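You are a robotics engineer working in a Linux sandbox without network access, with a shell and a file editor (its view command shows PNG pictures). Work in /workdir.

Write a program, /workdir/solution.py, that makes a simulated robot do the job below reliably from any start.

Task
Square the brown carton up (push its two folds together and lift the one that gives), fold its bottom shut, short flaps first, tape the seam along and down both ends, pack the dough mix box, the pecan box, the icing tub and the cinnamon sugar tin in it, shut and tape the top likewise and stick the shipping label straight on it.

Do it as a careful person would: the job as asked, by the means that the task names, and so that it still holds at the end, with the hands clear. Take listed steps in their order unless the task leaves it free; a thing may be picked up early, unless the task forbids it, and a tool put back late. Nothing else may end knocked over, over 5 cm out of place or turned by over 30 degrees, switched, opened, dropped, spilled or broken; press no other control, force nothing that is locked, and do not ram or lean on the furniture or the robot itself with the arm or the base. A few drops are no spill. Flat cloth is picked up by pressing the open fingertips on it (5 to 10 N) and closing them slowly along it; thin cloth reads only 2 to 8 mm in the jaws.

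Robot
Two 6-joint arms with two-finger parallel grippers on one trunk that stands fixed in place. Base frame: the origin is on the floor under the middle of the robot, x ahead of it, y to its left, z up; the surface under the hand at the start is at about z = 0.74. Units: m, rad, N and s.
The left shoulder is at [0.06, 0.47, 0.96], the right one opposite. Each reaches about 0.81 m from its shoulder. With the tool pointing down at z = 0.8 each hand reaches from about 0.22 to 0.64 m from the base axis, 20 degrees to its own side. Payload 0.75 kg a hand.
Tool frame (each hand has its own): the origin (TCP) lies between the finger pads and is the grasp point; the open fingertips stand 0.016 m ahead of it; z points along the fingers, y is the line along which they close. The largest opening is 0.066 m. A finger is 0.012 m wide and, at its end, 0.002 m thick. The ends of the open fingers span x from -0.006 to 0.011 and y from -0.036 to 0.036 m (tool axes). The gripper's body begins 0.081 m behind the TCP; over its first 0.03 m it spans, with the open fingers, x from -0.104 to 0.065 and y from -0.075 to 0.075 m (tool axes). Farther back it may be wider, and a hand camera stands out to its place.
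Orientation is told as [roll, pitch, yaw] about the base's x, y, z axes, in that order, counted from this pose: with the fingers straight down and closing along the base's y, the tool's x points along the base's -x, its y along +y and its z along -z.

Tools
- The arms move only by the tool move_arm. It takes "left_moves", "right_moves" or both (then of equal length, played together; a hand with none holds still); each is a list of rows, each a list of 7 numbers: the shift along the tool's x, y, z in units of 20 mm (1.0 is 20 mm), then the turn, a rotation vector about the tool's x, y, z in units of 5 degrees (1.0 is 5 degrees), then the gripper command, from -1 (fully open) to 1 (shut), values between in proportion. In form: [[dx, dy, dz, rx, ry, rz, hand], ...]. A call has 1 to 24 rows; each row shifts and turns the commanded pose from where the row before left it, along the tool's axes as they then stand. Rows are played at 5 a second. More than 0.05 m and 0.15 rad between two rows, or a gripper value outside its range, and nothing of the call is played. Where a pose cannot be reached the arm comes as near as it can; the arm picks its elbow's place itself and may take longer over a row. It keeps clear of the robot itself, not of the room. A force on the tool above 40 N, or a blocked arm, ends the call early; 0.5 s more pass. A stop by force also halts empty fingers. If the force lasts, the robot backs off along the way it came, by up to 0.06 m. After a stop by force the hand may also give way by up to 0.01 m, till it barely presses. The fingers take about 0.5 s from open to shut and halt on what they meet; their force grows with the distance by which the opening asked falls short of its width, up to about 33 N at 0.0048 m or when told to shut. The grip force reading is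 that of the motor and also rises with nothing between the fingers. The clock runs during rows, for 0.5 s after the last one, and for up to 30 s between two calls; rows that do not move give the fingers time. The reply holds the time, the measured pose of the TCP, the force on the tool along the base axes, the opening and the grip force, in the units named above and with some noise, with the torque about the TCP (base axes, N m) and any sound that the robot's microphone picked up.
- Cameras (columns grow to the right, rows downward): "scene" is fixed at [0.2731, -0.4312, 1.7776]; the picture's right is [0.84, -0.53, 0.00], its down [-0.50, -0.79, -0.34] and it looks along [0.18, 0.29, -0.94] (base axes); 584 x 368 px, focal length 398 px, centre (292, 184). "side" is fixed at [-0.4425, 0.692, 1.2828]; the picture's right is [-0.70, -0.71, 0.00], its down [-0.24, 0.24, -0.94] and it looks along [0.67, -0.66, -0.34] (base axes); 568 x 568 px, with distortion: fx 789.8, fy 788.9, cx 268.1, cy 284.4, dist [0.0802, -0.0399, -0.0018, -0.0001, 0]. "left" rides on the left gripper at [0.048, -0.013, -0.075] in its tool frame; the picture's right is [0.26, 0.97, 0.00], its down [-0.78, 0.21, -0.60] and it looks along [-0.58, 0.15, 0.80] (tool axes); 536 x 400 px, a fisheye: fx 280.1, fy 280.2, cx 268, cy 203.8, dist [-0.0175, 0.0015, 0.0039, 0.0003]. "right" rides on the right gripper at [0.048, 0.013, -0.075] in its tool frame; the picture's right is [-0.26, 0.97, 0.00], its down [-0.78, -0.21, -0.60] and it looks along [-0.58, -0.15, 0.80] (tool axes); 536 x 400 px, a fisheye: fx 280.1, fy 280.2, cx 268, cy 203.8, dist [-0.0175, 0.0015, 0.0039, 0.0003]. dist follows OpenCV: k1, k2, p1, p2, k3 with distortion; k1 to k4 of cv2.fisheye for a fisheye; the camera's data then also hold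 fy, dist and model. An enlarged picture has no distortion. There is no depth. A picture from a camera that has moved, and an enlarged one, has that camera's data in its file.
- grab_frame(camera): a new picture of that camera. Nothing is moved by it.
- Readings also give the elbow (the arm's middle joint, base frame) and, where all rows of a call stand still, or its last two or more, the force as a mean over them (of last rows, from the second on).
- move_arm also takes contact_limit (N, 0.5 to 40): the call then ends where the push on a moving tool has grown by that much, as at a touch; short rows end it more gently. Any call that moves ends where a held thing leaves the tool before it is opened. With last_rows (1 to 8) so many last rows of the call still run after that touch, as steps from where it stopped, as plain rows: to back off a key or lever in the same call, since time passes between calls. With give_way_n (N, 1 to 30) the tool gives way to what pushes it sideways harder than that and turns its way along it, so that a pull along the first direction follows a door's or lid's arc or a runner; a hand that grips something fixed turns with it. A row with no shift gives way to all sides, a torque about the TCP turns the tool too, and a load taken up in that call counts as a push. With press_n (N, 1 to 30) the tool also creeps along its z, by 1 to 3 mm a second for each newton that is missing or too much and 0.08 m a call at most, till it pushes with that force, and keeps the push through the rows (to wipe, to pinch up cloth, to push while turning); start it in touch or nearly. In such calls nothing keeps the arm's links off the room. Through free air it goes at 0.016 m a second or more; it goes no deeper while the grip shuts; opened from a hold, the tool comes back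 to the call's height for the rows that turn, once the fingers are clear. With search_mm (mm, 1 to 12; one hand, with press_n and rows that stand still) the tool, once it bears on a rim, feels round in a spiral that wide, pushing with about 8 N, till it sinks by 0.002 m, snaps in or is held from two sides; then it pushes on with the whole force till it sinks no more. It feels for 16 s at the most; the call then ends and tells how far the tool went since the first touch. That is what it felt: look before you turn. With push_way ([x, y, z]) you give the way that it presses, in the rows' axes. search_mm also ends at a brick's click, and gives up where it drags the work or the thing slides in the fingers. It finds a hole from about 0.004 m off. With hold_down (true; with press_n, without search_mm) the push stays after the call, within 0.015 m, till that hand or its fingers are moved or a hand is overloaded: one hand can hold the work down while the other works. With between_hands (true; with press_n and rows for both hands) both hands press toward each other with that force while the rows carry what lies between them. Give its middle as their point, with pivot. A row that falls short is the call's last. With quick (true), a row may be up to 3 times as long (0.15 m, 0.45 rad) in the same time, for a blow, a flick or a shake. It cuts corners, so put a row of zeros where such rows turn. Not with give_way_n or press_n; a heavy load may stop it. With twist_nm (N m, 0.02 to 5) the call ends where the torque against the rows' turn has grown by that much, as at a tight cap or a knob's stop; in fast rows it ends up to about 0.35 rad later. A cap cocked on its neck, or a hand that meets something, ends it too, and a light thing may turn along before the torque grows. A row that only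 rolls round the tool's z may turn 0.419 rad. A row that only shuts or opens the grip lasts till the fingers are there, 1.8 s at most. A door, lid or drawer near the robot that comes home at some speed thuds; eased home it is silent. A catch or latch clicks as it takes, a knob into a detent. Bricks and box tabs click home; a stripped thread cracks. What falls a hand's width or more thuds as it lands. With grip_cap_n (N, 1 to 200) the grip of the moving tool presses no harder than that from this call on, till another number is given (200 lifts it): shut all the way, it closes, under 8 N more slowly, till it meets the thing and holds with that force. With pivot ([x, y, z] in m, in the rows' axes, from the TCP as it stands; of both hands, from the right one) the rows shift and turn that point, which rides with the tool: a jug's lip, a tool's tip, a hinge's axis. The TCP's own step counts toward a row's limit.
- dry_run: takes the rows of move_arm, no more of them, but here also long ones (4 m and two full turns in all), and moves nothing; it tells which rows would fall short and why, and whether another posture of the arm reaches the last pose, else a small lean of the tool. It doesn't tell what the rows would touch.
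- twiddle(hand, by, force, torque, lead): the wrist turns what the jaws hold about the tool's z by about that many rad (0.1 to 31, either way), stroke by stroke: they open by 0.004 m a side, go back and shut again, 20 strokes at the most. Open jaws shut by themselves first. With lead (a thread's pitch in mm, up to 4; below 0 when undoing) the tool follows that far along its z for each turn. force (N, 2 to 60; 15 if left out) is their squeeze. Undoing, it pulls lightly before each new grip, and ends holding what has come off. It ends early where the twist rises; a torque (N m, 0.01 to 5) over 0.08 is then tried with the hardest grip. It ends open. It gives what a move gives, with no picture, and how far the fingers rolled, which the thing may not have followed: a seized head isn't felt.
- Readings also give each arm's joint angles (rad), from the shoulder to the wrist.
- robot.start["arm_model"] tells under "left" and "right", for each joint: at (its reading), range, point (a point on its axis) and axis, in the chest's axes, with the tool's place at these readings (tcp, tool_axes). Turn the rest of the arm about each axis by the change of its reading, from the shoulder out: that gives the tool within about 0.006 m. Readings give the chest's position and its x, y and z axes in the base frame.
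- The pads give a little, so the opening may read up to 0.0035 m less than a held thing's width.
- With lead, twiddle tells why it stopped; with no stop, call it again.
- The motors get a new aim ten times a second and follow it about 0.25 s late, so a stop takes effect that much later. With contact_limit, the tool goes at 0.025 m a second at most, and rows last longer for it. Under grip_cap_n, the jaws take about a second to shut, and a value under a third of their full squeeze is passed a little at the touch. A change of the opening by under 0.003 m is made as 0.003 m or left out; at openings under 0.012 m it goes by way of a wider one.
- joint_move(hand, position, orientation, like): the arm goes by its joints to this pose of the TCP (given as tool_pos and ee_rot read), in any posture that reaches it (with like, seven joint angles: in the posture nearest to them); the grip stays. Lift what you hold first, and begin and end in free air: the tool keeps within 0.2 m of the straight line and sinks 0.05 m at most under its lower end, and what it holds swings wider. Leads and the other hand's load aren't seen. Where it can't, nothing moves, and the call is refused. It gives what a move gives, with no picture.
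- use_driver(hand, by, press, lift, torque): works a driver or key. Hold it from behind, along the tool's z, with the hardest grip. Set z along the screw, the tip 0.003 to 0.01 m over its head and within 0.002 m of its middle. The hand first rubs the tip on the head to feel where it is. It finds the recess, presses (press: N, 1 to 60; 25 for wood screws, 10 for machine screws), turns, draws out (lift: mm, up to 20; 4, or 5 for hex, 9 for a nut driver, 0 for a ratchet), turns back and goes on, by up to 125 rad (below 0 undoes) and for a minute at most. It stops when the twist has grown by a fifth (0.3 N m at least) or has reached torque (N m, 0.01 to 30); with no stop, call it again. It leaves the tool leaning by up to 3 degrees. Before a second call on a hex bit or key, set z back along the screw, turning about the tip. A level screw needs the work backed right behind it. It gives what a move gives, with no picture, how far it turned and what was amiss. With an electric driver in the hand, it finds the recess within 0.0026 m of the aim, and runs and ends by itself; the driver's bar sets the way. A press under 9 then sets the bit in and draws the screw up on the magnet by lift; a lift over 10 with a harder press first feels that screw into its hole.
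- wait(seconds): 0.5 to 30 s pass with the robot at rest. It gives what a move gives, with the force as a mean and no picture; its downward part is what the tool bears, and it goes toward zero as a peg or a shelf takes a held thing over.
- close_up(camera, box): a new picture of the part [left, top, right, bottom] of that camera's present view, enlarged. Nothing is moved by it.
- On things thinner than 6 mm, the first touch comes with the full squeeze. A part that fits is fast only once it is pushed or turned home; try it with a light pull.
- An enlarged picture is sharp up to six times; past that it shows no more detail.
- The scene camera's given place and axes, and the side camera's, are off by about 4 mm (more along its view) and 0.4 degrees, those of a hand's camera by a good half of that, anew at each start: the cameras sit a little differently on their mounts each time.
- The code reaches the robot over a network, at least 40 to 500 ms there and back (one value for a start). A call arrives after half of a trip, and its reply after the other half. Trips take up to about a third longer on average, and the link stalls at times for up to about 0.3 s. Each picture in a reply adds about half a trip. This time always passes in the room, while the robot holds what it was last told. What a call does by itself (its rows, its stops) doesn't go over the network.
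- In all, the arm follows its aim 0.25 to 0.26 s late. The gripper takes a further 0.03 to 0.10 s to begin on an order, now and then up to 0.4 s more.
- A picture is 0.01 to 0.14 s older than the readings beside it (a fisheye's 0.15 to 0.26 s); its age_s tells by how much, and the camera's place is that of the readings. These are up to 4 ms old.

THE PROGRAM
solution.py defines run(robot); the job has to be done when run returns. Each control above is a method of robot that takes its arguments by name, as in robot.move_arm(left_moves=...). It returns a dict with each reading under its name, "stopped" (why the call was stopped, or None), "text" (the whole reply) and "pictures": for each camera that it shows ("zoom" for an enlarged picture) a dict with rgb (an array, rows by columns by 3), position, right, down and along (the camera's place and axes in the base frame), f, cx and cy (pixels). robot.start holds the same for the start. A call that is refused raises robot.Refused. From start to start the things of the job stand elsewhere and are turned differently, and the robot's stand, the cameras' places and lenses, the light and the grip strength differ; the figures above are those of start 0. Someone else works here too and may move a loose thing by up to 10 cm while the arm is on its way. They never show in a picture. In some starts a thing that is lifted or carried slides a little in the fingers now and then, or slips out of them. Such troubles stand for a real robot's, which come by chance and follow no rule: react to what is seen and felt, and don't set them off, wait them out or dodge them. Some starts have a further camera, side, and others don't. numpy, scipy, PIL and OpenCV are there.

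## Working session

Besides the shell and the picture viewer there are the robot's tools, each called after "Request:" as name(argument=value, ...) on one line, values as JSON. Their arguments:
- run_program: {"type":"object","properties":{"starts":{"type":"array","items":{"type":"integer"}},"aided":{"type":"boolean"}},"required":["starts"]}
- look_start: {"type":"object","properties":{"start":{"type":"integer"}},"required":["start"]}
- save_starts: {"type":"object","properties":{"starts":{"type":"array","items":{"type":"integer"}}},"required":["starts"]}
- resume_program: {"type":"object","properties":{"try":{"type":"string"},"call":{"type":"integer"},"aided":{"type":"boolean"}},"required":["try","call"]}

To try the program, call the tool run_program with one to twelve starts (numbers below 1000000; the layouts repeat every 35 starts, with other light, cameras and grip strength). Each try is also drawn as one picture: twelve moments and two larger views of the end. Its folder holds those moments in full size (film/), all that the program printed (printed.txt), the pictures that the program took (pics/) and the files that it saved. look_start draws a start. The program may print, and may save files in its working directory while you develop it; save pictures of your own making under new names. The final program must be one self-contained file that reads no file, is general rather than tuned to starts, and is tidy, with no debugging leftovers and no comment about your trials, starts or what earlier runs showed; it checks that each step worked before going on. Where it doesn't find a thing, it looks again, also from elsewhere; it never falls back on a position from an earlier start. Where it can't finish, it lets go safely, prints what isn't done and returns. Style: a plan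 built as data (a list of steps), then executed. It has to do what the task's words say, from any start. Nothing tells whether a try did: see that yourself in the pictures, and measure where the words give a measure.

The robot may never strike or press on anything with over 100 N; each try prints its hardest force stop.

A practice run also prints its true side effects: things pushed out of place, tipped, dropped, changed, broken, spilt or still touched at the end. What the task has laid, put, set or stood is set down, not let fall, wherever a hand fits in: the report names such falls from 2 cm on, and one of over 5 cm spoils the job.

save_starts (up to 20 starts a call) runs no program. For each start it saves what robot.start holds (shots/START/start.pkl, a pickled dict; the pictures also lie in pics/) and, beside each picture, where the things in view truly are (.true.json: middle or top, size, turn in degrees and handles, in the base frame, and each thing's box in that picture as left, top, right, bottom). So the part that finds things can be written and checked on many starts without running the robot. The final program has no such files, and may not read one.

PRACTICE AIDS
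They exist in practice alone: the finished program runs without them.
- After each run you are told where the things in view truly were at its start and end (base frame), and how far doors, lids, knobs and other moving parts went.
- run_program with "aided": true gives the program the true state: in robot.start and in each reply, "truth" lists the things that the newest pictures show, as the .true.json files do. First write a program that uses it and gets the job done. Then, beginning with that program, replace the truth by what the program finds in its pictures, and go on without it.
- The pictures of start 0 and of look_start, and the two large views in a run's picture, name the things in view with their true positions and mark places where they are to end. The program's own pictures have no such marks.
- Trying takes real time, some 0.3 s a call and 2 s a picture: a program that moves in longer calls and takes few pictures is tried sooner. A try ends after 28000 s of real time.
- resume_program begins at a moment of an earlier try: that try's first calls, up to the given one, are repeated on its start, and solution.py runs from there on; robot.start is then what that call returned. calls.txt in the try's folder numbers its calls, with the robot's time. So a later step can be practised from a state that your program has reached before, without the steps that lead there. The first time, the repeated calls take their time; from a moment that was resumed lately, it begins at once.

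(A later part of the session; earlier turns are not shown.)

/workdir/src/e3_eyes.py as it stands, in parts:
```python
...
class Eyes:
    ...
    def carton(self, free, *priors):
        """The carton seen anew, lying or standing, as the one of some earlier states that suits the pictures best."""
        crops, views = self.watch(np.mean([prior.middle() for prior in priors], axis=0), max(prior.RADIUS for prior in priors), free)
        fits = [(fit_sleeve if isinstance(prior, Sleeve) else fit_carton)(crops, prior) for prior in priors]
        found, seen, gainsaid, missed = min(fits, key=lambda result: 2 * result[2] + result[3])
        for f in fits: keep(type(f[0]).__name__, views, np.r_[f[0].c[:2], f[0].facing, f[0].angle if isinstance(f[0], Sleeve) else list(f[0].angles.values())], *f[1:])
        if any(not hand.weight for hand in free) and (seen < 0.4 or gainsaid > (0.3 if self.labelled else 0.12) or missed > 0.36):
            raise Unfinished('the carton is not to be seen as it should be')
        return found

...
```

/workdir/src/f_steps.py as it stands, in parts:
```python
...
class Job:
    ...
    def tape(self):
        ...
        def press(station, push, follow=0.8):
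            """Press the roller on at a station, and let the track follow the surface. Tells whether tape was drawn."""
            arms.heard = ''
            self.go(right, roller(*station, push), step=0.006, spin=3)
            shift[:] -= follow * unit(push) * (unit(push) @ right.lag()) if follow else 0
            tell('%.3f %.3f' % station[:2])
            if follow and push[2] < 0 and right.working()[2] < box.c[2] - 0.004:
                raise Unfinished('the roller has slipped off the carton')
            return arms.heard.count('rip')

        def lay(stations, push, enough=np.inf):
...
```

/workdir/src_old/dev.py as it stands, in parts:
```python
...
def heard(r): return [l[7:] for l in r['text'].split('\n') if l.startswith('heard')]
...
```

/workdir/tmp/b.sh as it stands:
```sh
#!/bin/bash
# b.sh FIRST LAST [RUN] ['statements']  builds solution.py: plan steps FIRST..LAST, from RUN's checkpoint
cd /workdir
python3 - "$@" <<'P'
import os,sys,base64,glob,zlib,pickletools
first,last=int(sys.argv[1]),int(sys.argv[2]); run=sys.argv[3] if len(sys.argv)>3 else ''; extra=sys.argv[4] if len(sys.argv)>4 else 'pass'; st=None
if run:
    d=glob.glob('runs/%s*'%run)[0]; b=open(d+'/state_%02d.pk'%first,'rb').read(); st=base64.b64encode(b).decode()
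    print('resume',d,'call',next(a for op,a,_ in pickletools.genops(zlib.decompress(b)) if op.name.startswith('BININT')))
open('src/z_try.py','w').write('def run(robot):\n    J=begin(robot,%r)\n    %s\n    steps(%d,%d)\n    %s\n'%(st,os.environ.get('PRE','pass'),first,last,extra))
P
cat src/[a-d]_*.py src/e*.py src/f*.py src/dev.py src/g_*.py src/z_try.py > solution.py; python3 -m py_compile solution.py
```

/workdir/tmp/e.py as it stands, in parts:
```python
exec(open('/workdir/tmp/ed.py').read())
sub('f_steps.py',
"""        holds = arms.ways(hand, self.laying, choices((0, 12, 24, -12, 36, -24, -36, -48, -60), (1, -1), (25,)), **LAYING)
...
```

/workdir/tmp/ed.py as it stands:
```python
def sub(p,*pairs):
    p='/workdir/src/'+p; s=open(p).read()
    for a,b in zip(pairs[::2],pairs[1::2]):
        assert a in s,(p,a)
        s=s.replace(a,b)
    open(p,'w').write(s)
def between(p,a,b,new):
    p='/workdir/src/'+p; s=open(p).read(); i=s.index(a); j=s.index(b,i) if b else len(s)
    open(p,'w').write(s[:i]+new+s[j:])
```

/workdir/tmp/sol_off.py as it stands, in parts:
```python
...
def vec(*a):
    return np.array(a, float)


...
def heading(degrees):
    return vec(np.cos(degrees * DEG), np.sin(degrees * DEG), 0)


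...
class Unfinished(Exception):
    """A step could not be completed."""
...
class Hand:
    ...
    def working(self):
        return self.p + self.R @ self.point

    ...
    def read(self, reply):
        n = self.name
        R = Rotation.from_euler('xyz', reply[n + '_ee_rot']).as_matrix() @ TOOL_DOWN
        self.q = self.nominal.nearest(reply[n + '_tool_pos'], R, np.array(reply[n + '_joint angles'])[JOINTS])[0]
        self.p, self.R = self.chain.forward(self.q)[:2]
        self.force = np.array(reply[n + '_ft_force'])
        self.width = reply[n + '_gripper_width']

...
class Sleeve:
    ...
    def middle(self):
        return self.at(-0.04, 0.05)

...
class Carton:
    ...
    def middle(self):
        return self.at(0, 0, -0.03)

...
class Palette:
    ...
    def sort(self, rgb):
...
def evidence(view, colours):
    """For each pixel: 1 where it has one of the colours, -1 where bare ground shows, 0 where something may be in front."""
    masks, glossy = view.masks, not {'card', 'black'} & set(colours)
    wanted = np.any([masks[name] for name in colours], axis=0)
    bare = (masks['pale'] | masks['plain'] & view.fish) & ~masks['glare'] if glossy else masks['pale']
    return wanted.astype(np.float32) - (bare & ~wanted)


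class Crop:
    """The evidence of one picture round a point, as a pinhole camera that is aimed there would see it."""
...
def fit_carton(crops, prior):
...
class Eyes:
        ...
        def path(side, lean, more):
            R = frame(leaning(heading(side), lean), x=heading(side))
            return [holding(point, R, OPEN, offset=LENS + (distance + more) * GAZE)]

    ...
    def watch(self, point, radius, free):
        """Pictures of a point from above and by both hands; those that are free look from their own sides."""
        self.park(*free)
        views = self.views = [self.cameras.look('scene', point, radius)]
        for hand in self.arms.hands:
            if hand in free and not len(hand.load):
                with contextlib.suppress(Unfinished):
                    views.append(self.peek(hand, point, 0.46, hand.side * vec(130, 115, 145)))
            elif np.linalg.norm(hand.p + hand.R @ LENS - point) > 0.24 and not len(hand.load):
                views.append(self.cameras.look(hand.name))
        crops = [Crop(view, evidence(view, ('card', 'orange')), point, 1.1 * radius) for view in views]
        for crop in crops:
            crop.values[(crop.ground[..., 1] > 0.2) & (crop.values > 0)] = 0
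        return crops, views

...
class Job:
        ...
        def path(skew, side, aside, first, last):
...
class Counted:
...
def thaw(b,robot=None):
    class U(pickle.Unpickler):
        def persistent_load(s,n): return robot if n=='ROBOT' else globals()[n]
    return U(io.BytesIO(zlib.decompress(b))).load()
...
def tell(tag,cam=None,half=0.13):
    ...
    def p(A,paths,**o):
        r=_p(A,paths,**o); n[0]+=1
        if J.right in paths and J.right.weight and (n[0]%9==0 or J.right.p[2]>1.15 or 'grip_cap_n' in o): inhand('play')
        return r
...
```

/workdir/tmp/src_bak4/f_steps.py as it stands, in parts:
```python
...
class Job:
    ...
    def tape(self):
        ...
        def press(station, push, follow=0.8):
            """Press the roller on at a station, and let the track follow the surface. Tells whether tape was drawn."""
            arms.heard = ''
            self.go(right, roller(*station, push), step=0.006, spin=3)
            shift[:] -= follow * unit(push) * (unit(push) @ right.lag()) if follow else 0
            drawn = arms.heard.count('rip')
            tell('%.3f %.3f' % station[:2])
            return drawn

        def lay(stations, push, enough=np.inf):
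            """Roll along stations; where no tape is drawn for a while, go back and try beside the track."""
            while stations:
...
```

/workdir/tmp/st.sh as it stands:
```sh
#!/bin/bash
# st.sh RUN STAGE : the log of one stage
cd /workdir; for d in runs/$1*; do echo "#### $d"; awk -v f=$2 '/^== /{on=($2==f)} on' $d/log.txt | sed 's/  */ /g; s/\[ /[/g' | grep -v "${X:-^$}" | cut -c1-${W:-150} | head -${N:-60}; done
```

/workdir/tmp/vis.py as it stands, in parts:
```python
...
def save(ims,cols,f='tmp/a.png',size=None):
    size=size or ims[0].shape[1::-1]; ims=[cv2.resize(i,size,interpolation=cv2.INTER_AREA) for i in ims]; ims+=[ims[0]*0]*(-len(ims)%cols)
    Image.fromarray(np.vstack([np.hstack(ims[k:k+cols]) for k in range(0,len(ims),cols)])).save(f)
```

Request:
resume_program(try="runs/129_start135", call=833, aided=true)

```text
start 135: the program ran to its end; ended at 1748 s after 520 calls; force stops 0; side effects: none; picture: runs/130_start135/film.png
truly, at the start (base frame, m): brown carton middle [0.507, -0.198, 0.742], turned -72.0 degrees; dough mix box middle [0.53, 0.149, 0.779], turned -88.0 degrees; brown carton inside top [0.46, -0.214, 0.828], turned -72.0 degrees; pecan box middle [0.436, 0.056, 0.771], turned -88.0 degrees; icing tub middle [0.441, 0.176, 0.774], turned -91.0 degrees; cinnamon sugar tin middle [0.528, 0.034, 0.78], turned -91.0 degrees; shipping label middle [0.645, 0.08, 0.815], turned -95.0 degrees; brown carton left bottom flap middle [0.406, -0.194, 0.749], turned to 0.0 degrees (shut 90.0, open 0.0); brown carton front bottom flap middle [0.413, -0.229, 0.742], turned to 0.0 degrees (shut 90.0, open 0.0); packing board middle [0.483, 0.107, 0.742], turned -91.0 degrees; brown carton left wall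 middle [0.496, -0.165, 0.749], turned to 2.0 degrees (shut 90.0, open 0.0); brown carton back bottom flap middle [0.466, -0.39, 0.752], turned to 0.0 degrees (shut 90.0, open 0.0); brown carton left top flap middle [0.586, -0.135, 0.749], turned to 0.0 degrees (shut 90.0, open 0.0); brown carton right bottom flap middle [0.481, -0.422, 0.745], turned to -0.0 degrees (shut 90.0, open 0.0); brown carton back wall middle [0.56, -0.359, 0.752], turned to 178.0 degrees (shut 90.0, open 0.0); brown carton front top flap middle [0.601, -0.167, 0.742], turned to 0.0 degrees (shut 90.0, open 0.0)
truly, at the end (base frame, m): brown carton middle [0.478, -0.089, 0.797], turned -36.0 degrees; dough mix box middle [0.413, -0.214, 0.78], turned 147.0 degrees; pecan box middle [0.386, -0.089, 0.773], turned 145.0 degrees; cinnamon sugar tin middle [0.46, -0.148, 0.781], turned -51.0 degrees; shipping label middle [0.645, 0.08, 0.815], turned -95.0 degrees; brown carton back top flap middle [0.392, -0.198, 0.879], turned to 53.0 degrees (shut 90.0, open 0.0); brown carton back wall middle [0.371, -0.226, 0.797], turned to 88.6 degrees (shut 90.0, open 0.0); brown carton right top flap middle [0.489, -0.203, 0.85], turned to 88.6 degrees (shut 90.0, open 0.0); brown carton left top flap middle [0.36, -0.112, 0.85], turned to 88.6 degrees (shut 90.0, open 0.0); brown carton right wall middle [0.523, -0.23, 0.797], turned to 91.4 degrees (shut 90.0, open 0.0); brown carton back bottom flap middle [0.397, -0.191, 0.742], turned to 90.0 degrees (shut 90.0, open 0.0); brown carton front top flap middle [0.457, -0.116, 0.879], turned to 52.8 degrees (shut 90.0, open 0.0)
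truly, parts that move: brown carton left bottom flap turns from 90 (shut) to 0 (open) degrees: 0 at the start, 0 to 107.4 on the way, 89.7 at the end; brown carton front bottom flap turns from 90 (shut) to 0 (open) degrees: 0 at the start, -1.4 to 90.3 on the way, 90 at the end; brown carton left wall turns from 90 (shut) to 0 (open) degrees: 2 at the start, 2 to 135 on the way, 91.5 at the end; brown carton back bottom flap turns from 90 (shut) to 0 (open) degrees: 0 at the start, -16.9 to 90.3 on the way, 90 at the end; brown carton left top flap turns from 90 (shut) to 0 (open) degrees: 0 at the start, 0 to 109.2 on the way, 88.6 at the end; brown carton right bottom flap turns from 90 (shut) to 0 (open) degrees: -0 at the start, -0 to 100.8 on the way, 89.7 at the end; brown carton back wall turns from 90 (shut) to 0 (open) degrees: 178 at the start, 45 to 178 on the way, 88.6 at the end; brown carton front top flap turns from 90 (shut) to 0 (open) degrees: 0 at the start, -47.5 to 90.3 on the way, 52.8 at the end
1098 the tape does not stick
1155 the tape does not stick
1211 the tape does not stick
1267 the tape does not stick
1324 the tape does not stick
1341 the tape gun does not lie in its place
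```

```bash
cd /workdir; N=40 W=190 tmp/st.sh 130 17; N=22 W=190 tmp/st.sh 130 18; tail -12 runs/130*/log.txt | cut -c1-200;  N=30 W=190 tmp/st.sh 129_start135 12;  N=30 W=190 tmp/st.sh 129_start135 17
```

```text
#### runs/130_start135
== 17 fold the top #833
 Carton [0.389 -0.164 48.96 -63.52 -30.88 -31.08 -21.96 ] [0.85 0.06 0.14] | BOX478,-121,798/y-44/t90 Ft-21 Kt-24 lw92
approach l (62,-40,180) m1.58 | r (50,-40,0) m1.79
 Carton [0.41 -0.174 48.96 -90. -22.88 -25.16 -17.96 ] [0.53 0.08 0.05] | BOX478,-121,798/y-44/t90 Ft-21 Kt-24 lw92
 Carton [0.384 -0.164 48.96 -63.52 -30.4 -34.12 -21.96 ] [0.85 0.06 0.13] | BOX478,-121,798/y-44/t90 Ft-21 Kt-24 lw92
approach l (62,-40,180) m1.58 | r (50,-40,0) m1.79
 Carton [0.404 -0.165 46.96 -62.56 -21.92 -22.6 -22.44 ] [0.55 0.09 0.08] | BOX478,-121,798/y-44/t90 Ft-21 Kt-24 lw92
 Carton [0.384 -0.164 48.96 -64. -36.32 -34.12 -21.48 ] [0.85 0.06 0.14] | BOX478,-121,798/y-44/t90 Ft-21 Kt-24 lw92
approach l (62,-40,180) m1.58 | r (50,-40,0) m1.79
touch #913 |l e[-5 -1 -5] F[-6 10 7] w0.0 |r e[4 -4 -1] F[18 -5 -1] w0.0 BOX453,-97,800/y-42/t91 Kb90 Kt-24 cin38,-31,-68/9 dou-42,-31,-70/4 ici-33,75,-76/1 lb90 lw92 pec42,66,-78/1 rb90
led #914 |l e[-18 -8 -3] F[-12 14 8] w0.0 |r e[1 2 0] F[-8 -3 2] w0.0 BOX506,-115,798/y-39/t90 cin60,-84,-70/7 dou-19,-89,-70/3 ici-16,17,-75/0 pec60,12,-78/0
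 Carton [0.41 -0.164 56. -60.64 -36.8 -38.12 -21.96 ] [0.83 0.07 0.15] | BOX507,-115,798/y-39/t90 Ft-21 Kt-24 lw92
 Carton [0.412 -0.161 56. -62.08 -36.8 -34.28 -21.48 ] [0.83 0.07 0.16] | BOX507,-115,798/y-39/t90 Ft-21 Kt-24 lw92
approach r (8,12) m1.97 | l (52) m1.91
 Carton [0.452 -0.169 53.04 -62.48 -2. -18.32 -22.96 ] [0.71 0.05 0.1 ] | BOX507,-115,798/y-39/t90 Ft-21 Kt-24 lw92
 Carton [0.407 -0.16 54. -64. -39.84 -37.32 -20.52 ] [0.8 0.07 0.16] | BOX507,-115,798/y-39/t90 Ft-21 Kt-24 lw92
approach r (8,12) m1.97 | l (52) m1.91
 Carton [0.447 -0.175 48.96 -64.08 -2. -26. -21.52 ] [0.71 0.05 0.1 ] | BOX507,-115,798/y-39/t90 Ft-21 Kt-24 lw92
 Carton [0.407 -0.16 54. -64.96 -40.32 -37.32 -20.52 ] [0.78 0.07 0.17] | BOX507,-115,798/y-39/t90 Ft-21 Kt-24 lw92
approach r (8,12) m1.97 | l (52) m1.91
shorts #986 |l e[1 -2 6] F[0 0 7] w65.9 |r e[4 -4 3] F[2 0 6] w65.9 BOX477,-91,797/y-38/t90 Ft-21 cin39,-37,-70/7 dou-41,-35,-70/3 ici-30,72,-75/0 lt101 pec44,60,-78/0 rt101
wedged #989 |l e[0 0 -3] F[2 -13 -6] w65.9 |r e[-1 3 1] F[1 2 7] w65.7 Fb90 lt108 rt96
 Carton [0.404 -0.14 53.52 94.96 94.96 -24.88 -27.92 ] [0.73 0.02 0.19] | BOX477,-91,797/y-38/t90 Ft-21 Kt-23 lw92
S3 l (70,1) m1.71 | r (35,210) m1.98
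pinch #1005 |l e[0 -1 0] F[-4 8 5] w2.5 |r e[-1 3 -1] F[0 1 5] w65.5 Ft-24 Kt-23 cin24,-51,-70/7 dou-55,-49,-70/3 ici-45,58,-75/0 lt109 pec29,47,-78/0
bent #1007 |l e[6 4 4] F[-4 14 9] w2.7 |r e[0 2 -1] F[0 0 4] w65.5 BOX478,-93,797/y-38/t90 Ft60 cin24,-52,-70/7 dou-56,-50,-70/3 ici-45,56,-75/0 pec29,45,-78/0 rt97
near #1014 |l e[4 2 0] F[2 -8 -6] w2.5 |r e[1 1 5] F[-5 -6 9] w0.0 BOX478,-92,797/y-38/t90 Ft40 Kt90 dou-56,-51,-70/3 ici-45,55,-75/0 lt90 pec30,44,-78/0 rt90
released #1019 |l e[-1 1 -2] F[1 -10 -9] w29.6 |r e[-5 11 11] F[-3 1 21] w0.0 BOX479,-90,797/y-36/t90 Ft34 cin26,-54,-70/7 dou-53,-56,-70/3 ici-45,51,-75/0 pec29,43,-78/0 rb90
held #1027 |l e[2 -5 15] F[-1 0 15] w65.5 |r e[-1 -1 0] F[1 2 -6] w0.0 BOX480,-90,797/y-36/t90 Fb90 Ft90 lb90 pec30,42,-78/0
#### runs/130_start135
== 18 tape the top #1027
 Carton [0.427 -0.15 56.48 90. 90. 89.52 90. ] [0.91 0.01 0.18] | BOX480,-90,797/y-36/t90 lw92
gun r (0,0,15) m2.00
gun #1048 |l e[1 -6 15] F[0 1 16] w65.5 |r e[-1 -1 -9] F[13 -8 -2] w21.8 GUN-335,-410,211/t4 cin19,-31,-70/7 dou-60,-28,-70/3 ici-47,78,-75/0 pec28,65,-78/0
tape l (42,45) m1.90 | r (-4,-15,-70) m1.94
-0.136 -0.038 #1065 vuz[14 -119 -42] lag[-7 -17 4] w22.9 GUN-13,-167,98/t86 cin20,-30,-70/7 dou-61,-28,-71/3
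-0.136 -0.038 #1066 vuz[12 -116 -43] lag[-5 -6 5] w22.9 *rip GUN-14,-163,98/t86 dou-61,-28,-70/3
-0.136 -0.038 #1067 vuz[12 -116 -43] lag[-5 -2 5] w23.1 BOX479,-90,797/y-36/t90 GUN-15,-162,98/t86 pec29,65,-78/0
-0.136 -0.038 #1068 vuz[11 -116 -43] lag[-4 -1 5] w23.1 
-0.136 -0.038 #1071 vuz[19 -113 -43] lag[-1 -2 5] w23.5 *snap, rip, snap, rip GUN-6,-161,96/t85 pec28,66,-78/0
-0.136 -0.038 #1072 vuz[19 -114 -43] lag[-1 0 5] w23.5 BOX479,-90,798/y-36/t90 GUN-7,-160,97/t85 ici-46,78,-75/0
-0.136 -0.038 #1073 vuz[19 -113 -43] lag[-1 0 5] w23.5 
-0.136 -0.038 #1074 vuz[19 -113 -43] lag[-1 0 5] w23.5 
-0.136 -0.038 #1077 vuz[-2 -113 -43] lag[-2 -1 5] w23.3 BOX479,-90,797/y-36/t90 GUN-29,-159,95/t85
-0.136 -0.038 #1078 vuz[-2 -113 -43] lag[-2 0 5] w23.3 
-0.136 -0.038 #1079 vuz[-2 -112 -42] lag[-2 0 4] w23.3 GUN-29,-159,96/t85
-0.136 -0.038 #1080 vuz[-2 -112 -42] lag[-2 0 4] w23.3 
-0.136 -0.038 #1083 vuz[30 -114 -44] lag[-1 1 6] w23.3 *snap, rip BOX479,-90,798/y-36/t90 GUN2,-161,92/t85
-0.136 -0.038 #1084 vuz[30 -114 -44] lag[-1 0 6] w23.3 
-0.136 -0.038 #1085 vuz[29 -113 -42] lag[0 -1 4] w23.3 GUN2,-161,94/t85 cin20,-30,-69/7 dou-61,-28,-70/4
-0.136 -0.038 #1086 vuz[30 -113 -42] lag[-1 0 4] w23.3 
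-0.136 -0.038 #1089 vuz[-12 -112 -43] lag[-3 -2 5] w23.3 BOX479,-90,797/y-36/t90 GUN-41,-159,92/t85 cin20,-30,-70/7 dou-61,-28,-70/3
-0.136 -0.038 #1317 vuz[ -16 -104  -42] lag[1 0 4] w23.1  cin22,-25,-70/7
-0.136 -0.038 #1318 vuz[ -15 -104  -42] lag[0 0 4] w23.1  
-0.136 -0.038 #1321 vuz[   4 -104  -44] lag[3 0 6] w23.1 *rip BOX478,-89,798/y-36/t90 GUN-18,-159,52/t93 dou-59,-23,-70/3 ici-46,81,-75/0
-0.136 -0.038 #1322 vuz[   4 -104  -44] lag[3 0 6] w23.1  BOX477,-89,798/y-36/t90
-0.136 -0.038 #1323 vuz[   4 -104  -44] lag[3 0 6] w23.1  
-0.136 -0.038 #1324 vuz[   4 -104  -44] lag[3 0 6] w23.1  
UNF #1324 the tape does not stick @ tape:1889 lay:1868
failed #1325 |r e[-3  3 -5] F[16 -1 -5] w23.1   
GAVE UP tape the top
   tape gun [ 0.6366 -0.6464  5.9   ] 0.52 0.07
UNF #1341 the tape gun does not lie in its place @ let_go:2051 return_gun:1945
failed #1342 |r e[-2 -3  0] F[ 0  0 -6] w65.7  *snap BOX478,-89,797/y-36/t90 dou-59,-23,-71/3 ici-45,81,-75/0
#### runs/129_start135
== 12 open the top wide #621
approach l (45,0,1) m1.70 | r (1,10) m1.95
 Carton [0.423 -0.181 49.04 -48.08 -3.12 -7.92 2. ] [0.39 0.01 0.2 ] | BOX483,-126,797/y-43/t90 Ft-8 lw92
in #632 |l e[-2 0 -5] F[7 -19 -3] w0.0 |r e[1 -1 -2] F[3 2 4] w2.7 BOX482,-127,798/y-42/t90 Ft-9 Kb90 lb90
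wide #634 |l e[-13 -10 5] F[-4 -5 4] w0.0 |r e[2 2 3] F[5 5 5] w2.9 BOX477,-128,797/y-42/t90 Ft-48 Kt-51
 Carton [0.4 -0.179 50. -60.48 -8.48 -37.96 -17. ] [0.89 0.02 0.12] | BOX482,-122,797/y-45/t90 Ft-22 Kt-24 lw92
#### runs/129_start135
== 17 fold the top #833
 Carton [0.389 -0.164 48.96 -64. -31.52 -30.6 -21.96 ] [0.85 0.05 0.13] | BOX478,-121,798/y-44/t90 Ft-21 Kt-24 lw92
approach r (8,12) m1.97 | l (52) m1.86
 Carton [0.429 -0.165 52.96 -55.44 2. -9.04 -36.56 ] [0.72 0.05 0.09] | BOX478,-121,798/y-44/t90 Ft-21 Kt-24 lw92
 Carton [0.384 -0.162 48.96 -64. -33.44 -31.72 -21.96 ] [0.84 0.05 0.13] | BOX478,-121,798/y-44/t90 Ft-21 Kt-24 lw92
approach r (8,12) m1.97 | l (52) m1.86
 Carton [0.42 -0.167 50.48 -54. -2. -16.72 -32.24 ] [0.7 0.05 0.08] | BOX478,-121,798/y-44/t90 Ft-21 Kt-24 lw92
 Carton [0.384 -0.162 48.96 -64. -33.44 -32.68 -21.96 ] [0.86 0.05 0.13] | BOX478,-121,798/y-44/t90 Ft-21 Kt-24 lw92
approach r (8,12) m1.97 | l (52) m1.86
shorts #899 |l e[0 -3 7] F[0 -2 6] w65.9 |r e[5 -2 2] F[2 0 6] w65.9 BOX465,-109,797/y-43/t90 cin34,-47,-70/7 dou-46,-44,-70/3 ici-33,61,-75/0 lb90 lt100 pec42,51,-78/0 rt100
wedged #902 |l e[-1 1 -2] F[3 -12 -6] w65.9 |r e[-1 3 2] F[2 2 6] w65.5 Fb90 cin34,-46,-70/7 lt109 rt86
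 Carton [0.376 -0.142 48.96 94.96 94.96 -23.92 -23.6 ] [0.69 0.02 0.13] | BOX465,-109,798/y-43/t90 Ft-21 Kt-24 lw92
S3 l (64,-1) m1.43 | r (35,210) m1.98
pinch #918 |l e[0 -1 -1] F[-3 5 4] w2.5 |r e[-1 3 1] F[1 1 4] w65.5 Ft-24 cin24,-65,-70/7 dou-56,-63,-70/3 ici-43,43,-75/0 lt110 pec31,31,-78/0 rt87
bent #920 |l e[8 5 3] F[-2 12 8] w2.7 |r e[0 0 1] F[0 -1 4] w65.9 BOX466,-112,798/y-44/t90 Ft60 cin22,-68,-70/7 dou-59,-65,-70/3 ici-44,41,-75/0 pec31,28,-78/0 rt89
near #927 |l e[4 3 0] F[3 -10 -6] w2.5 |r e[0 2 4] F[0 -1 8] w0.0 BOX465,-113,800/y-44/t91 Ft39 Kt89 cin20,-67,-69/8 dou-60,-65,-70/4 ici-44,40,-76/1 lt90 pec30,29,-78/1 rt90
released #932 |l e[0 1 -2] F[1 -10 -7] w29.6 |r e[-5 9 10] F[-8 -4 26] w0.0 BOX465,-109,797/y-41/t90 Ft34 Kt90 cin25,-68,-70/7 dou-56,-69,-70/3 ici-45,37,-75/0 pec29,29,-78/0
held #941 |l e[1 -5 15] F[-1 0 15] w65.5 |r e[0 -1 0] F[0 1 -7] w0.0 BOX464,-109,800/y-41/t91 Ft90 Kt89 cin24,-67,-68/8 dou-56,-68,-70/4 ici-46,37,-76/1 pec29,29,-78/1
```

```bash
cd /workdir; ls runs/130*/ | grep view_ | head -3; cat > tmp/t_view.py <<'P'
import os,glob,sys
os.chdir('/workdir/tmp'); exec(open('sol_off.py').read())
from PIL import Image
def load(f):
    d=os.path.dirname(f); S=glob.glob(d+'/state_*.pk'); n,Jb=thaw(open(sorted(S)[-1],'rb').read()); V=thaw(open(f,'rb').read()); C=Jb.eyes.cameras
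    for k,v in enumerate(V['views']):
        cam='scene' if v.p[2]>1.6 else 'left' if v.p[1]>-0.15 else 'right'
        v.masks=C.palettes[cam].sort(v.rgb)
    return Jb,V
if __name__=='__main__' and len(sys.argv)>1:
    Jb,V=load(glob.glob('../runs/'+sys.argv[1])[0]); rows=[]
    for v in V['views']:
        e=evidence(v,('card','orange')); im=v.rgb.copy(); m=np.zeros_like(im); m[e>0]=(255,200,0); m[e<0]=(0,0,200)
        rows.append(np.vstack([cv2.resize(im,(480,340)),cv2.resize(m,(480,340))]))
    Image.fromarray(np.hstack(rows)).save('a.png')
P
python3 tmp/t_view.py "130*/$(ls runs/130*/ | grep view_ | head -1)"
```

```text
view_0845_Carton.pk
view_0857_Carton.pk
view_0873_Carton.pk
```

View /workdir/tmp/a.png

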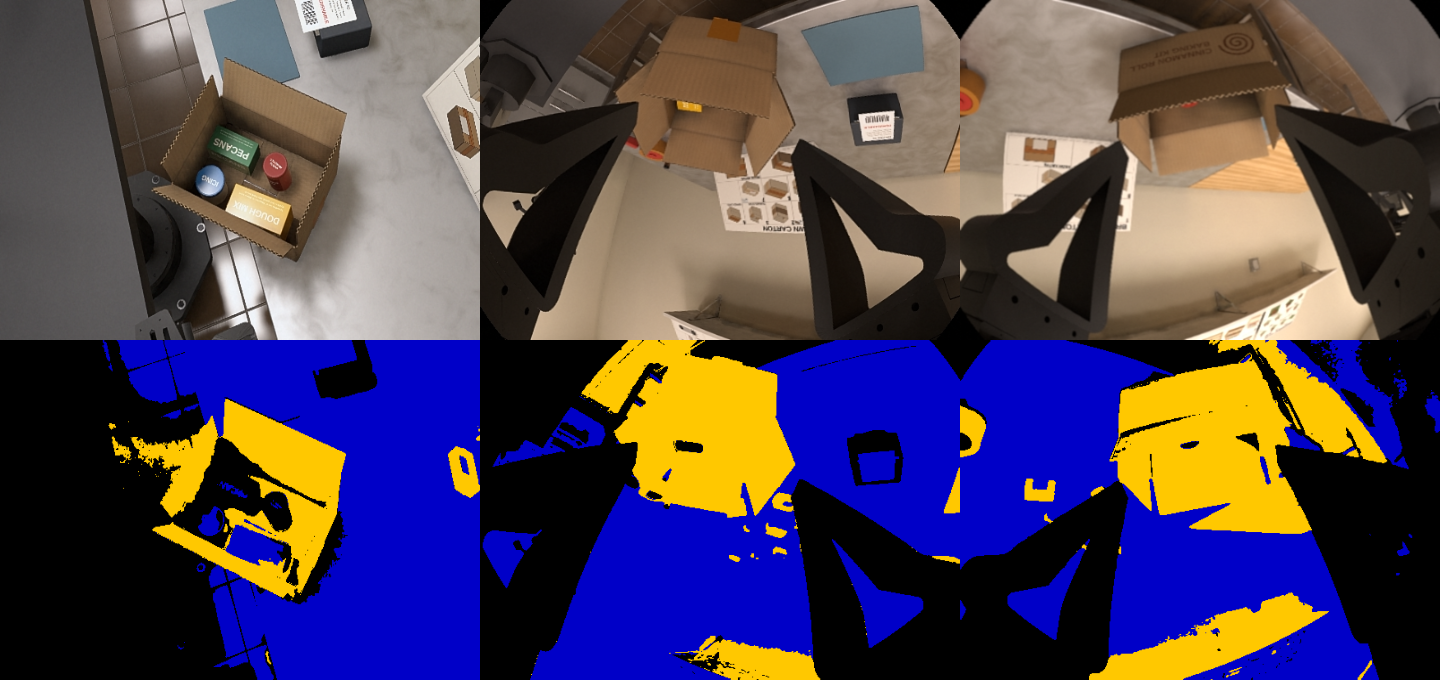

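```bash
cd /workdir; python3 - <<'P'
exec(open('/workdir/tmp/ed.py').read())
sub('f_steps.py',"""            tell('%.3f %.3f' % station[:2])
            if follow and push[2] < 0 and right.working()[2] < box.c[2] - 0.004:
                raise Unfinished('the roller has slipped off the carton')
            return arms.heard.count('rip')
""","""            drawn = arms.heard.count('rip')
            tell('%.3f %.3f' % station[:2])
            if follow and push[2] < 0 and right.working()[2] < box.c[2] - 0.004:
                raise Unfinished('the roller has slipped off the carton')
            return drawn
""")
sub('e3_eyes.py',"""            crop.values[(crop.ground[..., 1] > 0.2) & (crop.values > 0)] = 0
""","""            before_brown = (crop.ground[..., 0] < self.edge) | (crop.ground[..., 1] > 0.2)
            crop.values[before_brown & (crop.values > 0)] = 0
""")
P
tmp/b.sh 0 21; cp solution.py tmp/sol_off.py; cat > tmp/t_fit.py <<'P'
import sys; A=sys.argv[1:]; sys.argv=sys.argv[:1]; exec(open('/workdir/tmp/t_view.py').read())
for d in A:
  for d in sorted(glob.glob('../runs/'+d)):
    E={0:[],1:[]}; lines=[]
    for f in sorted(glob.glob(d+'/view_*_Carton.pk')):
        Jb,V=load(f); B=V['box']; t=V['true'].get('brown carton')
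        if not isinstance(B,Carton) or not t or abs(t['tilt']-90)>2 or abs(t['centre'][2]+0.056-B.c[2])>0.01: continue
        c=vec(*t['centre'][:2],0); fa=t['yaw']+90; c=min((c+s*0.087*heading(fa) for s in (1,-1)),key=lambda p:np.linalg.norm((p-B.c)[:2])); r=[]
        for new in (0,1):
            crops=[Crop(v,evidence(v,('card','orange')),B.middle(),1.1*B.RADIUS) for v in V['views']]
            for k in crops: k.values[((k.ground[...,1]>0.2)|new&(k.ground[...,0]<Jb.eyes.edge))&(k.values>0)]=0
            b,*sh=fit_carton(crops,B); e=np.r_[(b.c-c)[:2]*1000,b.facing-fa]; E[new].append(e); r.append('%s %s'%(np.round(e).astype(int),np.round(sh,2)))
        if np.abs(E[0][-1]-E[1][-1]).max()>4: lines.append('   %s n%d %s -> %s'%(f[-14:-10],len(crops),*r))
    if E[0]: print(d[8:],len(E[0]),*['mean%s sd%s'%(np.round(np.mean(e,0),1),np.round(np.std(e,0),1)) for e in E.values()]); print(*lines[:7],sep='\n') if lines else 0
P
(python3 tmp/t_fit.py 130* 129_start132 129_start112 129_start128 > tmp/o1.txt 2>&1 &) ; python3 tmp/t_fit.py 129_start135 129_start136 129_start145; sleep 20; cat tmp/o1.txt
```

```text
129_start135 31 mean[-12.8  14.6   2.3] sd[15.1  9.   1.5] mean[-12.8  14.6   2.3] sd[15.1  9.   1.5]
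129_start136 6 mean[ 4.9 -1.8 -0.7] sd[5.1 3.1 1. ] mean[ 4.9 -1.8 -0.7] sd[5.1 3.1 1. ]
129_start145 14 mean[-3.   1.4  0.5] sd[2.8 2.7 0.6] mean[-3.   1.4  0.5] sd[2.8 2.7 0.6]
```

```bash
cd /workdir; pkill -f t_fit.py; sed -i 's/for new in (0,1)/for new in (False,True)/' tmp/t_fit.py; (python3 tmp/t_fit.py 130* 129_start132 129_start112 129_start128 > tmp/o1.txt 2>&1 &) ; python3 tmp/t_fit.py 129_start135 129_start136 129_start145; sleep 15; cat tmp/o1.txt
```

```text
129_start135 31 mean[-12.4  13.6   2.4] sd[14.6  8.4  1.6] mean[2.  8.3 1.7] sd[3.5 4.2 1.2]
   0362 n2 [-4  9  1] [0.69 0.02 0.19] -> [5 9 2] [0.6  0.02 0.06]
   0621 n3 [-2 11  2] [0.89 0.01 0.1 ] -> [ 4 11  2] [0.73 0.02 0.04]
   0651 n3 [-20   5   5] [0.89 0.02 0.12] -> [ 0 10  1] [0.75 0.02 0.04]
   0668 n2 [-3  5  1] [0.47 0.01 0.22] -> [ 0 10 -1] [0.37 0.01 0.01]
   0677 n2 [-20  15   3] [0.89 0.02 0.12] -> [2 5 1] [0.8  0.02 0.05]
   0683 n2 [-23  17   4] [0.86 0.02 0.14] -> [-1 10  2] [0.74 0.02 0.07]
   0713 n2 [ 0 -2 -1] [0.4  0.03 0.28] -> [0 6 0] [0.33 0.02 0.  ]
129_start136 6 mean[ 4.9 -1.6 -0.7] sd[5.1 3.2 1. ] mean[ 7.2 -3.5 -0.7] sd[4.  1.8 1. ]
   0542 n1 [-3  4 -2] [0.64 0.02 0.1 ] -> [ 7 -4 -2] [0.54 0.03 0.11]
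129_start145 14 mean[-2.8  1.2  0.4] sd[2.9 2.8 0.7] mean[-2.8  1.2  0.6] sd[3.  2.4 0.9]
```

```bash
cd /workdir; sleep 20; cat tmp/o1.txt; python3 - <<'P'
exec(open('/workdir/tmp/ed.py').read())
sub('e3_eyes.py',"(seen < 0.4 or","(seen < 0.3 or")
P
PRE='J.place=(0.45,-0.184)' tmp/b.sh 12 21 129_start135
```

```text
130_start135 16 mean[-17.3  14.8   2.2] sd[17.1  5.5  1.4] mean[0.6 7.8 1.8] sd[3.5 4.4 1.2]
   0845 n3 [-29  19   3] [0.85 0.06 0.14] -> [ 1 11  1] [0.76 0.06 0.04]
   0857 n3 [-8  9  3] [0.53 0.08 0.05] -> [ 6 -3  3] [0.4  0.07 0.03]
   0873 n3 [-34  19   3] [0.85 0.06 0.13] -> [1 9 1] [0.76 0.07 0.04]
   0885 n3 [-14  19   1] [0.55 0.09 0.08] -> [-9 -1  6] [0.37 0.1  0.05]
   0901 n3 [-34  19   3] [0.85 0.06 0.14] -> [-1  9  2] [0.76 0.06 0.04]
   0931 n3 [-40  19   5] [0.83 0.07 0.15] -> [1 9 1] [0.85 0.06 0.04]
   0954 n3 [-46  23   3] [0.8  0.07 0.16] -> [ 3 11  1] [0.87 0.04 0.03]
129_start132 23 mean[ 2.9 -0.1  0.1] sd[2.6 2.3 0.9] mean[3.2 0.2 0. ] sd[2.7 2.4 0.7]
129_start112 23 mean[2.4 6.6 0.7] sd[2.8 2.1 0.7] mean[2.5 6.6 0.6] sd[2.8 2.  0.7]
129_start128 23 mean[0.9 1.5 0.1] sd[2.1 2.5 0.5] mean[1.  1.3 0.2] sd[2.  2.5 0.6]
resume runs/129_start135 call 621
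```

```bash
cd /workdir; python3 - <<'P'
exec(open('/workdir/tmp/ed.py').read())
sub('e3_eyes.py',"(0.3 if self.labelled else 0.12)","(0.3 if self.labelled else 0.15)")
P
PRE='J.place=(0.45,-0.184)' tmp/b.sh 12 21 129_start135
```

```text
resume runs/129_start135 call 621
```

Request:
resume_program(try="runs/129_start135", call=621, aided=true)

```text
start 135: the program ran to its end; ended at 1559 s after 543 calls; force stops 0; side effects: none; picture: runs/131_start135/film.png
truly, at the start (base frame, m): brown carton middle [0.507, -0.198, 0.742], turned -72.0 degrees; dough mix box middle [0.53, 0.149, 0.779], turned -88.0 degrees; brown carton inside top [0.46, -0.214, 0.828], turned -72.0 degrees; pecan box middle [0.436, 0.056, 0.771], turned -88.0 degrees; icing tub middle [0.441, 0.176, 0.774], turned -91.0 degrees; cinnamon sugar tin middle [0.528, 0.034, 0.78], turned -91.0 degrees; shipping label middle [0.645, 0.08, 0.815], turned -95.0 degrees; brown carton left bottom flap middle [0.406, -0.194, 0.749], turned to 0.0 degrees (shut 90.0, open 0.0); brown carton front bottom flap middle [0.413, -0.229, 0.742], turned to 0.0 degrees (shut 90.0, open 0.0); packing board middle [0.483, 0.107, 0.742], turned -91.0 degrees; brown carton left wall middle [0.496, -0.165, 0.749], turned to 2.0 degrees (shut 90.0, open 0.0); brown carton back bottom flap middle [0.466, -0.39, 0.752], turned to 0.0 degrees (shut 90.0, open 0.0); brown carton left top flap middle [0.586, -0.135, 0.749], turned to 0.0 degrees (shut 90.0, open 0.0); brown carton right bottom flap middle [0.481, -0.422, 0.745], turned to -0.0 degrees (shut 90.0, open 0.0); brown carton back wall middle [0.56, -0.359, 0.752], turned to 178.0 degrees (shut 90.0, open 0.0); brown carton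 front top flap middle [0.601, -0.167, 0.742], turned to 0.0 degrees (shut 90.0, open 0.0)
truly, at the end (base frame, m): brown carton middle [0.503, -0.121, 0.797], turned -42.0 degrees; dough mix box middle [0.449, -0.25, 0.781], turned 141.0 degrees; icing tub middle [0.379, -0.173, 0.776], turned 140.0 degrees; shipping label middle [0.418, -0.215, 0.855], turned -131.0 degrees; brown carton back top flap middle [0.413, -0.216, 0.853], turned to 89.8 degrees (shut 90.0, open 0.0); brown carton back wall middle [0.384, -0.248, 0.797], turned to 88.6 degrees (shut 90.0, open 0.0); brown carton right top flap middle [0.503, -0.236, 0.849], turned to 89.9 degrees (shut 90.0, open 0.0); brown carton left top flap middle [0.384, -0.133, 0.849], turned to 89.9 degrees (shut 90.0, open 0.0); brown carton right wall middle [0.534, -0.266, 0.797], turned to 91.4 degrees (shut 90.0, open 0.0); brown carton back bottom flap middle [0.413, -0.216, 0.742], turned to 90.0 degrees (shut 90.0, open 0.0); brown carton front top flap middle [0.474, -0.154, 0.853], turned to 90.2 degrees (shut 90.0, open 0.0); brown carton left wall middle [0.352, -0.104, 0.797], turned to 91.4 degrees (shut 90.0, open 0.0)
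truly, parts that move: brown carton left bottom flap turns from 90 (shut) to 0 (open) degrees: 0 at the start, 0 to 107.4 on the way, 89.7 at the end; brown carton front bottom flap turns from 90 (shut) to 0 (open) degrees: 0 at the start, -1.4 to 90.3 on the way, 90 at the end; brown carton left wall turns from 90 (shut) to 0 (open) degrees: 2 at the start, 2 to 135 on the way, 91.4 at the end; brown carton back bottom flap turns from 90 (shut) to 0 (open) degrees: 0 at the start, -16.9 to 90.3 on the way, 90 at the end; brown carton left top flap turns from 90 (shut) to 0 (open) degrees: 0 at the start, 0 to 107.7 on the way, 89.9 at the end; brown carton right bottom flap turns from 90 (shut) to 0 (open) degrees: -0 at the start, -0 to 100.8 on the way, 89.7 at the end; brown carton back wall turns from 90 (shut) to 0 (open) degrees: 178 at the start, 45 to 178 on the way, 88.6 at the end; brown carton front top flap turns from 90 (shut) to 0 (open) degrees: 0 at the start, -49.9 to 90.3 on the way, 90.2 at the end
953 the tape does not stick
```

```bash
cd /workdir; N=14 W=170 tmp/st.sh 131 12;  N=50 W=120 tmp/st.sh 131 18 | sed 's/cin.*//; s/dou.*//; s/ici.*//; s/pec.*//'; grep -A3 '^UNF' runs/131*/log.txt | cut -c1-150; grep seam runs/131*/log.txt
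```

```text
#### runs/131_start135
== 12 open the top wide #621
approach l (50,20,0) m1.77 | r (50,-40,0) m1.79
 Carton [0.425 -0.189 46. -35.6 -6. -9.52 -0.08 ] [0.55 0.02 0.06] | BOX483,-126,797/y-43/t90 Ft-8 lw92
touch #634 |l e[-4 1 -3] F[-6 11 4] w0.0 |r e[5 -6 -1] F[14 -4 0] w0.0 BOX475,-125,798/y-40/t90 Fb90 Kb90 lb90 lw92 rb90
led #635 |l e[-8 -1 -5] F[-10 18 5] w0.0 |r e[4 -4 0] F[-7 -4 1] w0.0 BOX497,-134,798/y-38/t90
 Carton [0.448 -0.189 54. -1.52 0.08 -3.92 0.4 ] [0.84 0.02 0.03] | BOX496,-132,797/y-38/t90 Ft-8 lw92
 Carton [0.446 -0.189 53.04 -48. -0.64 -4. 0. ] [0.83 0.03 0.03] | BOX496,-132,797/y-38/t90 Ft-8 lw92
approach l (45,0,-1) m1.36 | r (1,10) m1.96
 Carton [0.446 -0.191 52.48 -1.04 0.08 -5.84 0.4 ] [0.45 0.03 0.04] | BOX496,-132,797/y-38/t90 Ft-8 lw92
in #668 |l e[-2 -1 -4] F[9 -20 -4] w0.0 |r e[0 1 0] F[4 1 8] w2.7 BOX498,-127,798/y-38/t90 Ft-9
wide #670 |l e[-9 -9 6] F[5 -18 2] w0.0 |r e[1 3 3] F[6 7 4] w2.7 BOX496,-129,797/y-38/t90 Ft-50 Kt-52
 Carton [0.444 -0.179 50. -0.56 0.08 -23.92 -22.64 ] [0.82 0.02 0.04] | BOX500,-123,797/y-41/t90 Ft-23 Kt-24 lw92
#### runs/131_start135
== 18 tape the top #866
 Carton [0.446 -0.177 52. 90. 90. 90. 90. ] [0.77 0.02 0.02] | BOX504,-122,797/y-42/t90 lw91
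gun r (0,0,15) m2.00
gun #887 |l e[0 -4 15] F[0 1 15] w65.5 |r e[0 -2 -8] F[11 -6 -3] w21.8 GUN-294,-403,212/t4 
tape l (48,45) m1.96 | r (-4,-15,-70) m1.94
-0.136 -0.038 #905 vuz[16 -117 -39] lag[-9 -17 1] w22.9 GUN-11,-167,101/t87
-0.136 -0.038 #906 vuz[12 -115 -41] lag[-5 -5 3] w23.1 *rip GUN-14,-163,100/t86
-0.136 -0.038 #907 vuz[10 -115 -41] lag[-3 -1 3] w23.1 GUN-16,-160,101/t86
-0.136 -0.038 #908 vuz[10 -115 -41] lag[-3 0 3] w23.1 GUN-17,-161,101/t87 
-0.136 -0.029 #909 vuz[8 -111 -35] lag[-1 -4 6] w23.5 GUN-17,-160,106/t85
-0.136 -0.020 #910 vuz[8 -110 -27] lag[-1 -2 7] w23.7 GUN-17,-157,115/t84
-0.136 -0.010 #911 vuz[8 -106 -17] lag[-1 -4 7] w24.4 GUN-17,-156,126/t83
-0.136 0.000 #912 vuz[9 -102 -7] lag[-2 -5 7] w25.0 GUN-16,-153,136/t81
-0.136 -0.029 #915 vuz[18 -111 -32] lag[0 8 3] w23.5 BOX503,-122,797/y-42/t90 GUN-11,-158,107/t84 
-0.136 -0.020 #916 vuz[18 -109 -26] lag[0 0 6] w23.9 GUN-9,-158,113/t84 
-0.136 -0.010 #917 vuz[18 -107 -18] lag[0 -3 8] w24.1 GUN-8,-157,122/t83
-0.136 0.000 #918 vuz[19 -103 -8] lag[-1 -4 8] w24.6 GUN-7,-154,132/t81
-0.136 -0.029 #921 vuz[-6 -108 -36] lag[2 4 7] w23.7 GUN-35,-157,102/t83
-0.136 -0.020 #922 vuz[-5 -107 -29] lag[1 -1 9] w23.9 GUN-35,-156,109/t83
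-0.136 -0.010 #923 vuz[-6 -105 -18] lag[2 -2 8] w23.9 GUN-35,-155,120/t82
-0.136 0.000 #924 vuz[-4 -102 -9] lag[0 -3 9] w24.4 GUN-32,-153,129/t81
-0.136 -0.029 #927 vuz[25 -110 -37] lag[4 8 8] w23.7 GUN-6,-159,99/t83
-0.136 -0.020 #928 vuz[26 -109 -28] lag[3 0 8] w23.7 GUN-5,-158,108/t82
-0.136 -0.010 #929 vuz[27 -107 -20] lag[2 -1 10] w23.7 GUN-3,-158,116/t82
-0.136 0.000 #930 vuz[28 -104 -10] lag[1 -4 10] w24.4 *rip GUN-1,-155,127/t81
-0.132 0.018 #931 vuz[25 -103 8] lag[4 3 10] w24.4 *rip GUN-5,-155,145/t80
-0.132 0.018 #932 vuz[25 -103 13] lag[4 2 9] w24.4 GUN-6,-155,149/t80
-0.132 0.018 #933 vuz[29 -99 21] lag[0 -2 5] w24.4 *rip GUN-4,-152,157/t81
-0.132 0.018 #934 vuz[28 -98 23] lag[1 -3 7] w24.4 GUN-4,-151,159/t81
-0.132 0.018 #935 vuz[33 -80 32] lag[-4 -21 2] w21.8 GUN-3,-129,162/t83
-0.118 0.019 #936 vuz[30 -82 29] lag[-1 -5 6] w21.8 *rip GUN-6,-129,159/t82
-0.118 0.014 #937 vuz[30 -82 29] lag[-1 -5 1] w21.8 GUN-8,-124,161/t83
-0.118 0.014 #938 vuz[29 -83 29] lag[0 -4 0] w21.8 GUN-8,-124,160/t83
-0.104 0.014 #939 vuz[26 -80 30] lag[3 8 0] w21.8 GUN-10,-114,162/t83
-0.090 0.014 #940 vuz[25 -67 29] lag[4 8 0] w21.8 GUN-11,-97,163/t83
-0.076 0.014 #941 vuz[25 -52 29] lag[4 7 1] w21.8 GUN-11,-79,164/t82
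-0.118 0.014 #944 vuz[-15 -87 29] lag[0 0 0] w21.8 GUN-55,-127,161/t82
-0.104 0.014 #945 vuz[-19 -80 29] lag[4 8 1] w21.8 GUN-57,-115,163/t82
-0.090 0.014 #946 vuz[-19 -66 28] lag[4 8 1] w21.8 GUN-57,-97,163/t81
-0.076 0.014 #947 vuz[-18 -51 27] lag[3 7 1] w21.8 GUN-56,-79,164/t80
-0.118 0.014 #950 vuz[10 -89 27] lag[-3 2 0] w21.8 GUN-32,-129,160/t79
-0.104 0.014 #951 vuz[4 -79 26] lag[3 6 1] w21.8 GUN-37,-113,162/t78
-0.090 0.014 #952 vuz[3 -64 24] lag[4 5 2] w21.8 GUN-39,-94,162/t75
-0.076 0.014 #953 vuz[2 -47 19] lag[5 2 5] w21.8 GUN-41,-75,160/t71
UNF #953 the tape does not stick @ tape:1903 lay:1870
failed #954 |l e[4 -4 15] F[-1 1 26] w65.5 |r e[1 -2 -5] F[12 6 6] w21.8 
 Carton [0.446 -0.177 48. 90. 90. 90. 90. ] [0.74 0.02 0. ] | BOX503,-122,797/y-42/t90 lw91
tape l (48,45) m1.96 | r (-4,-15,-70) m1.98
-0.136 -0.038 #977 vuz[14 -115 -39] lag[-7 -19 1] w22.9 GUN-16,-166,93/t85 
-0.136 -0.038 #978 vuz[12 -113 -40] lag[-5 -6 2] w23.1 GUN-17,-161,93/t86
UNF #953 the tape does not stick @ tape:1903 lay:1870
failed #954 |l e[ 4 -4 15] F[-1  1 26] w65.5 |r e[ 1 -2 -5] F[12  6  6] w21.8   
   Carton [ 0.446 -0.177 48.    90.    90.    90.    90.   ] [0.74 0.02 0.  ] | BOX503,-122,797/y-42/t90 lw91
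tape l (48,45) m1.96 | r (-4,-15,-70) m1.98
   seam 99999999994200000000000 99999999999999999999999 99999999999999999999999
```

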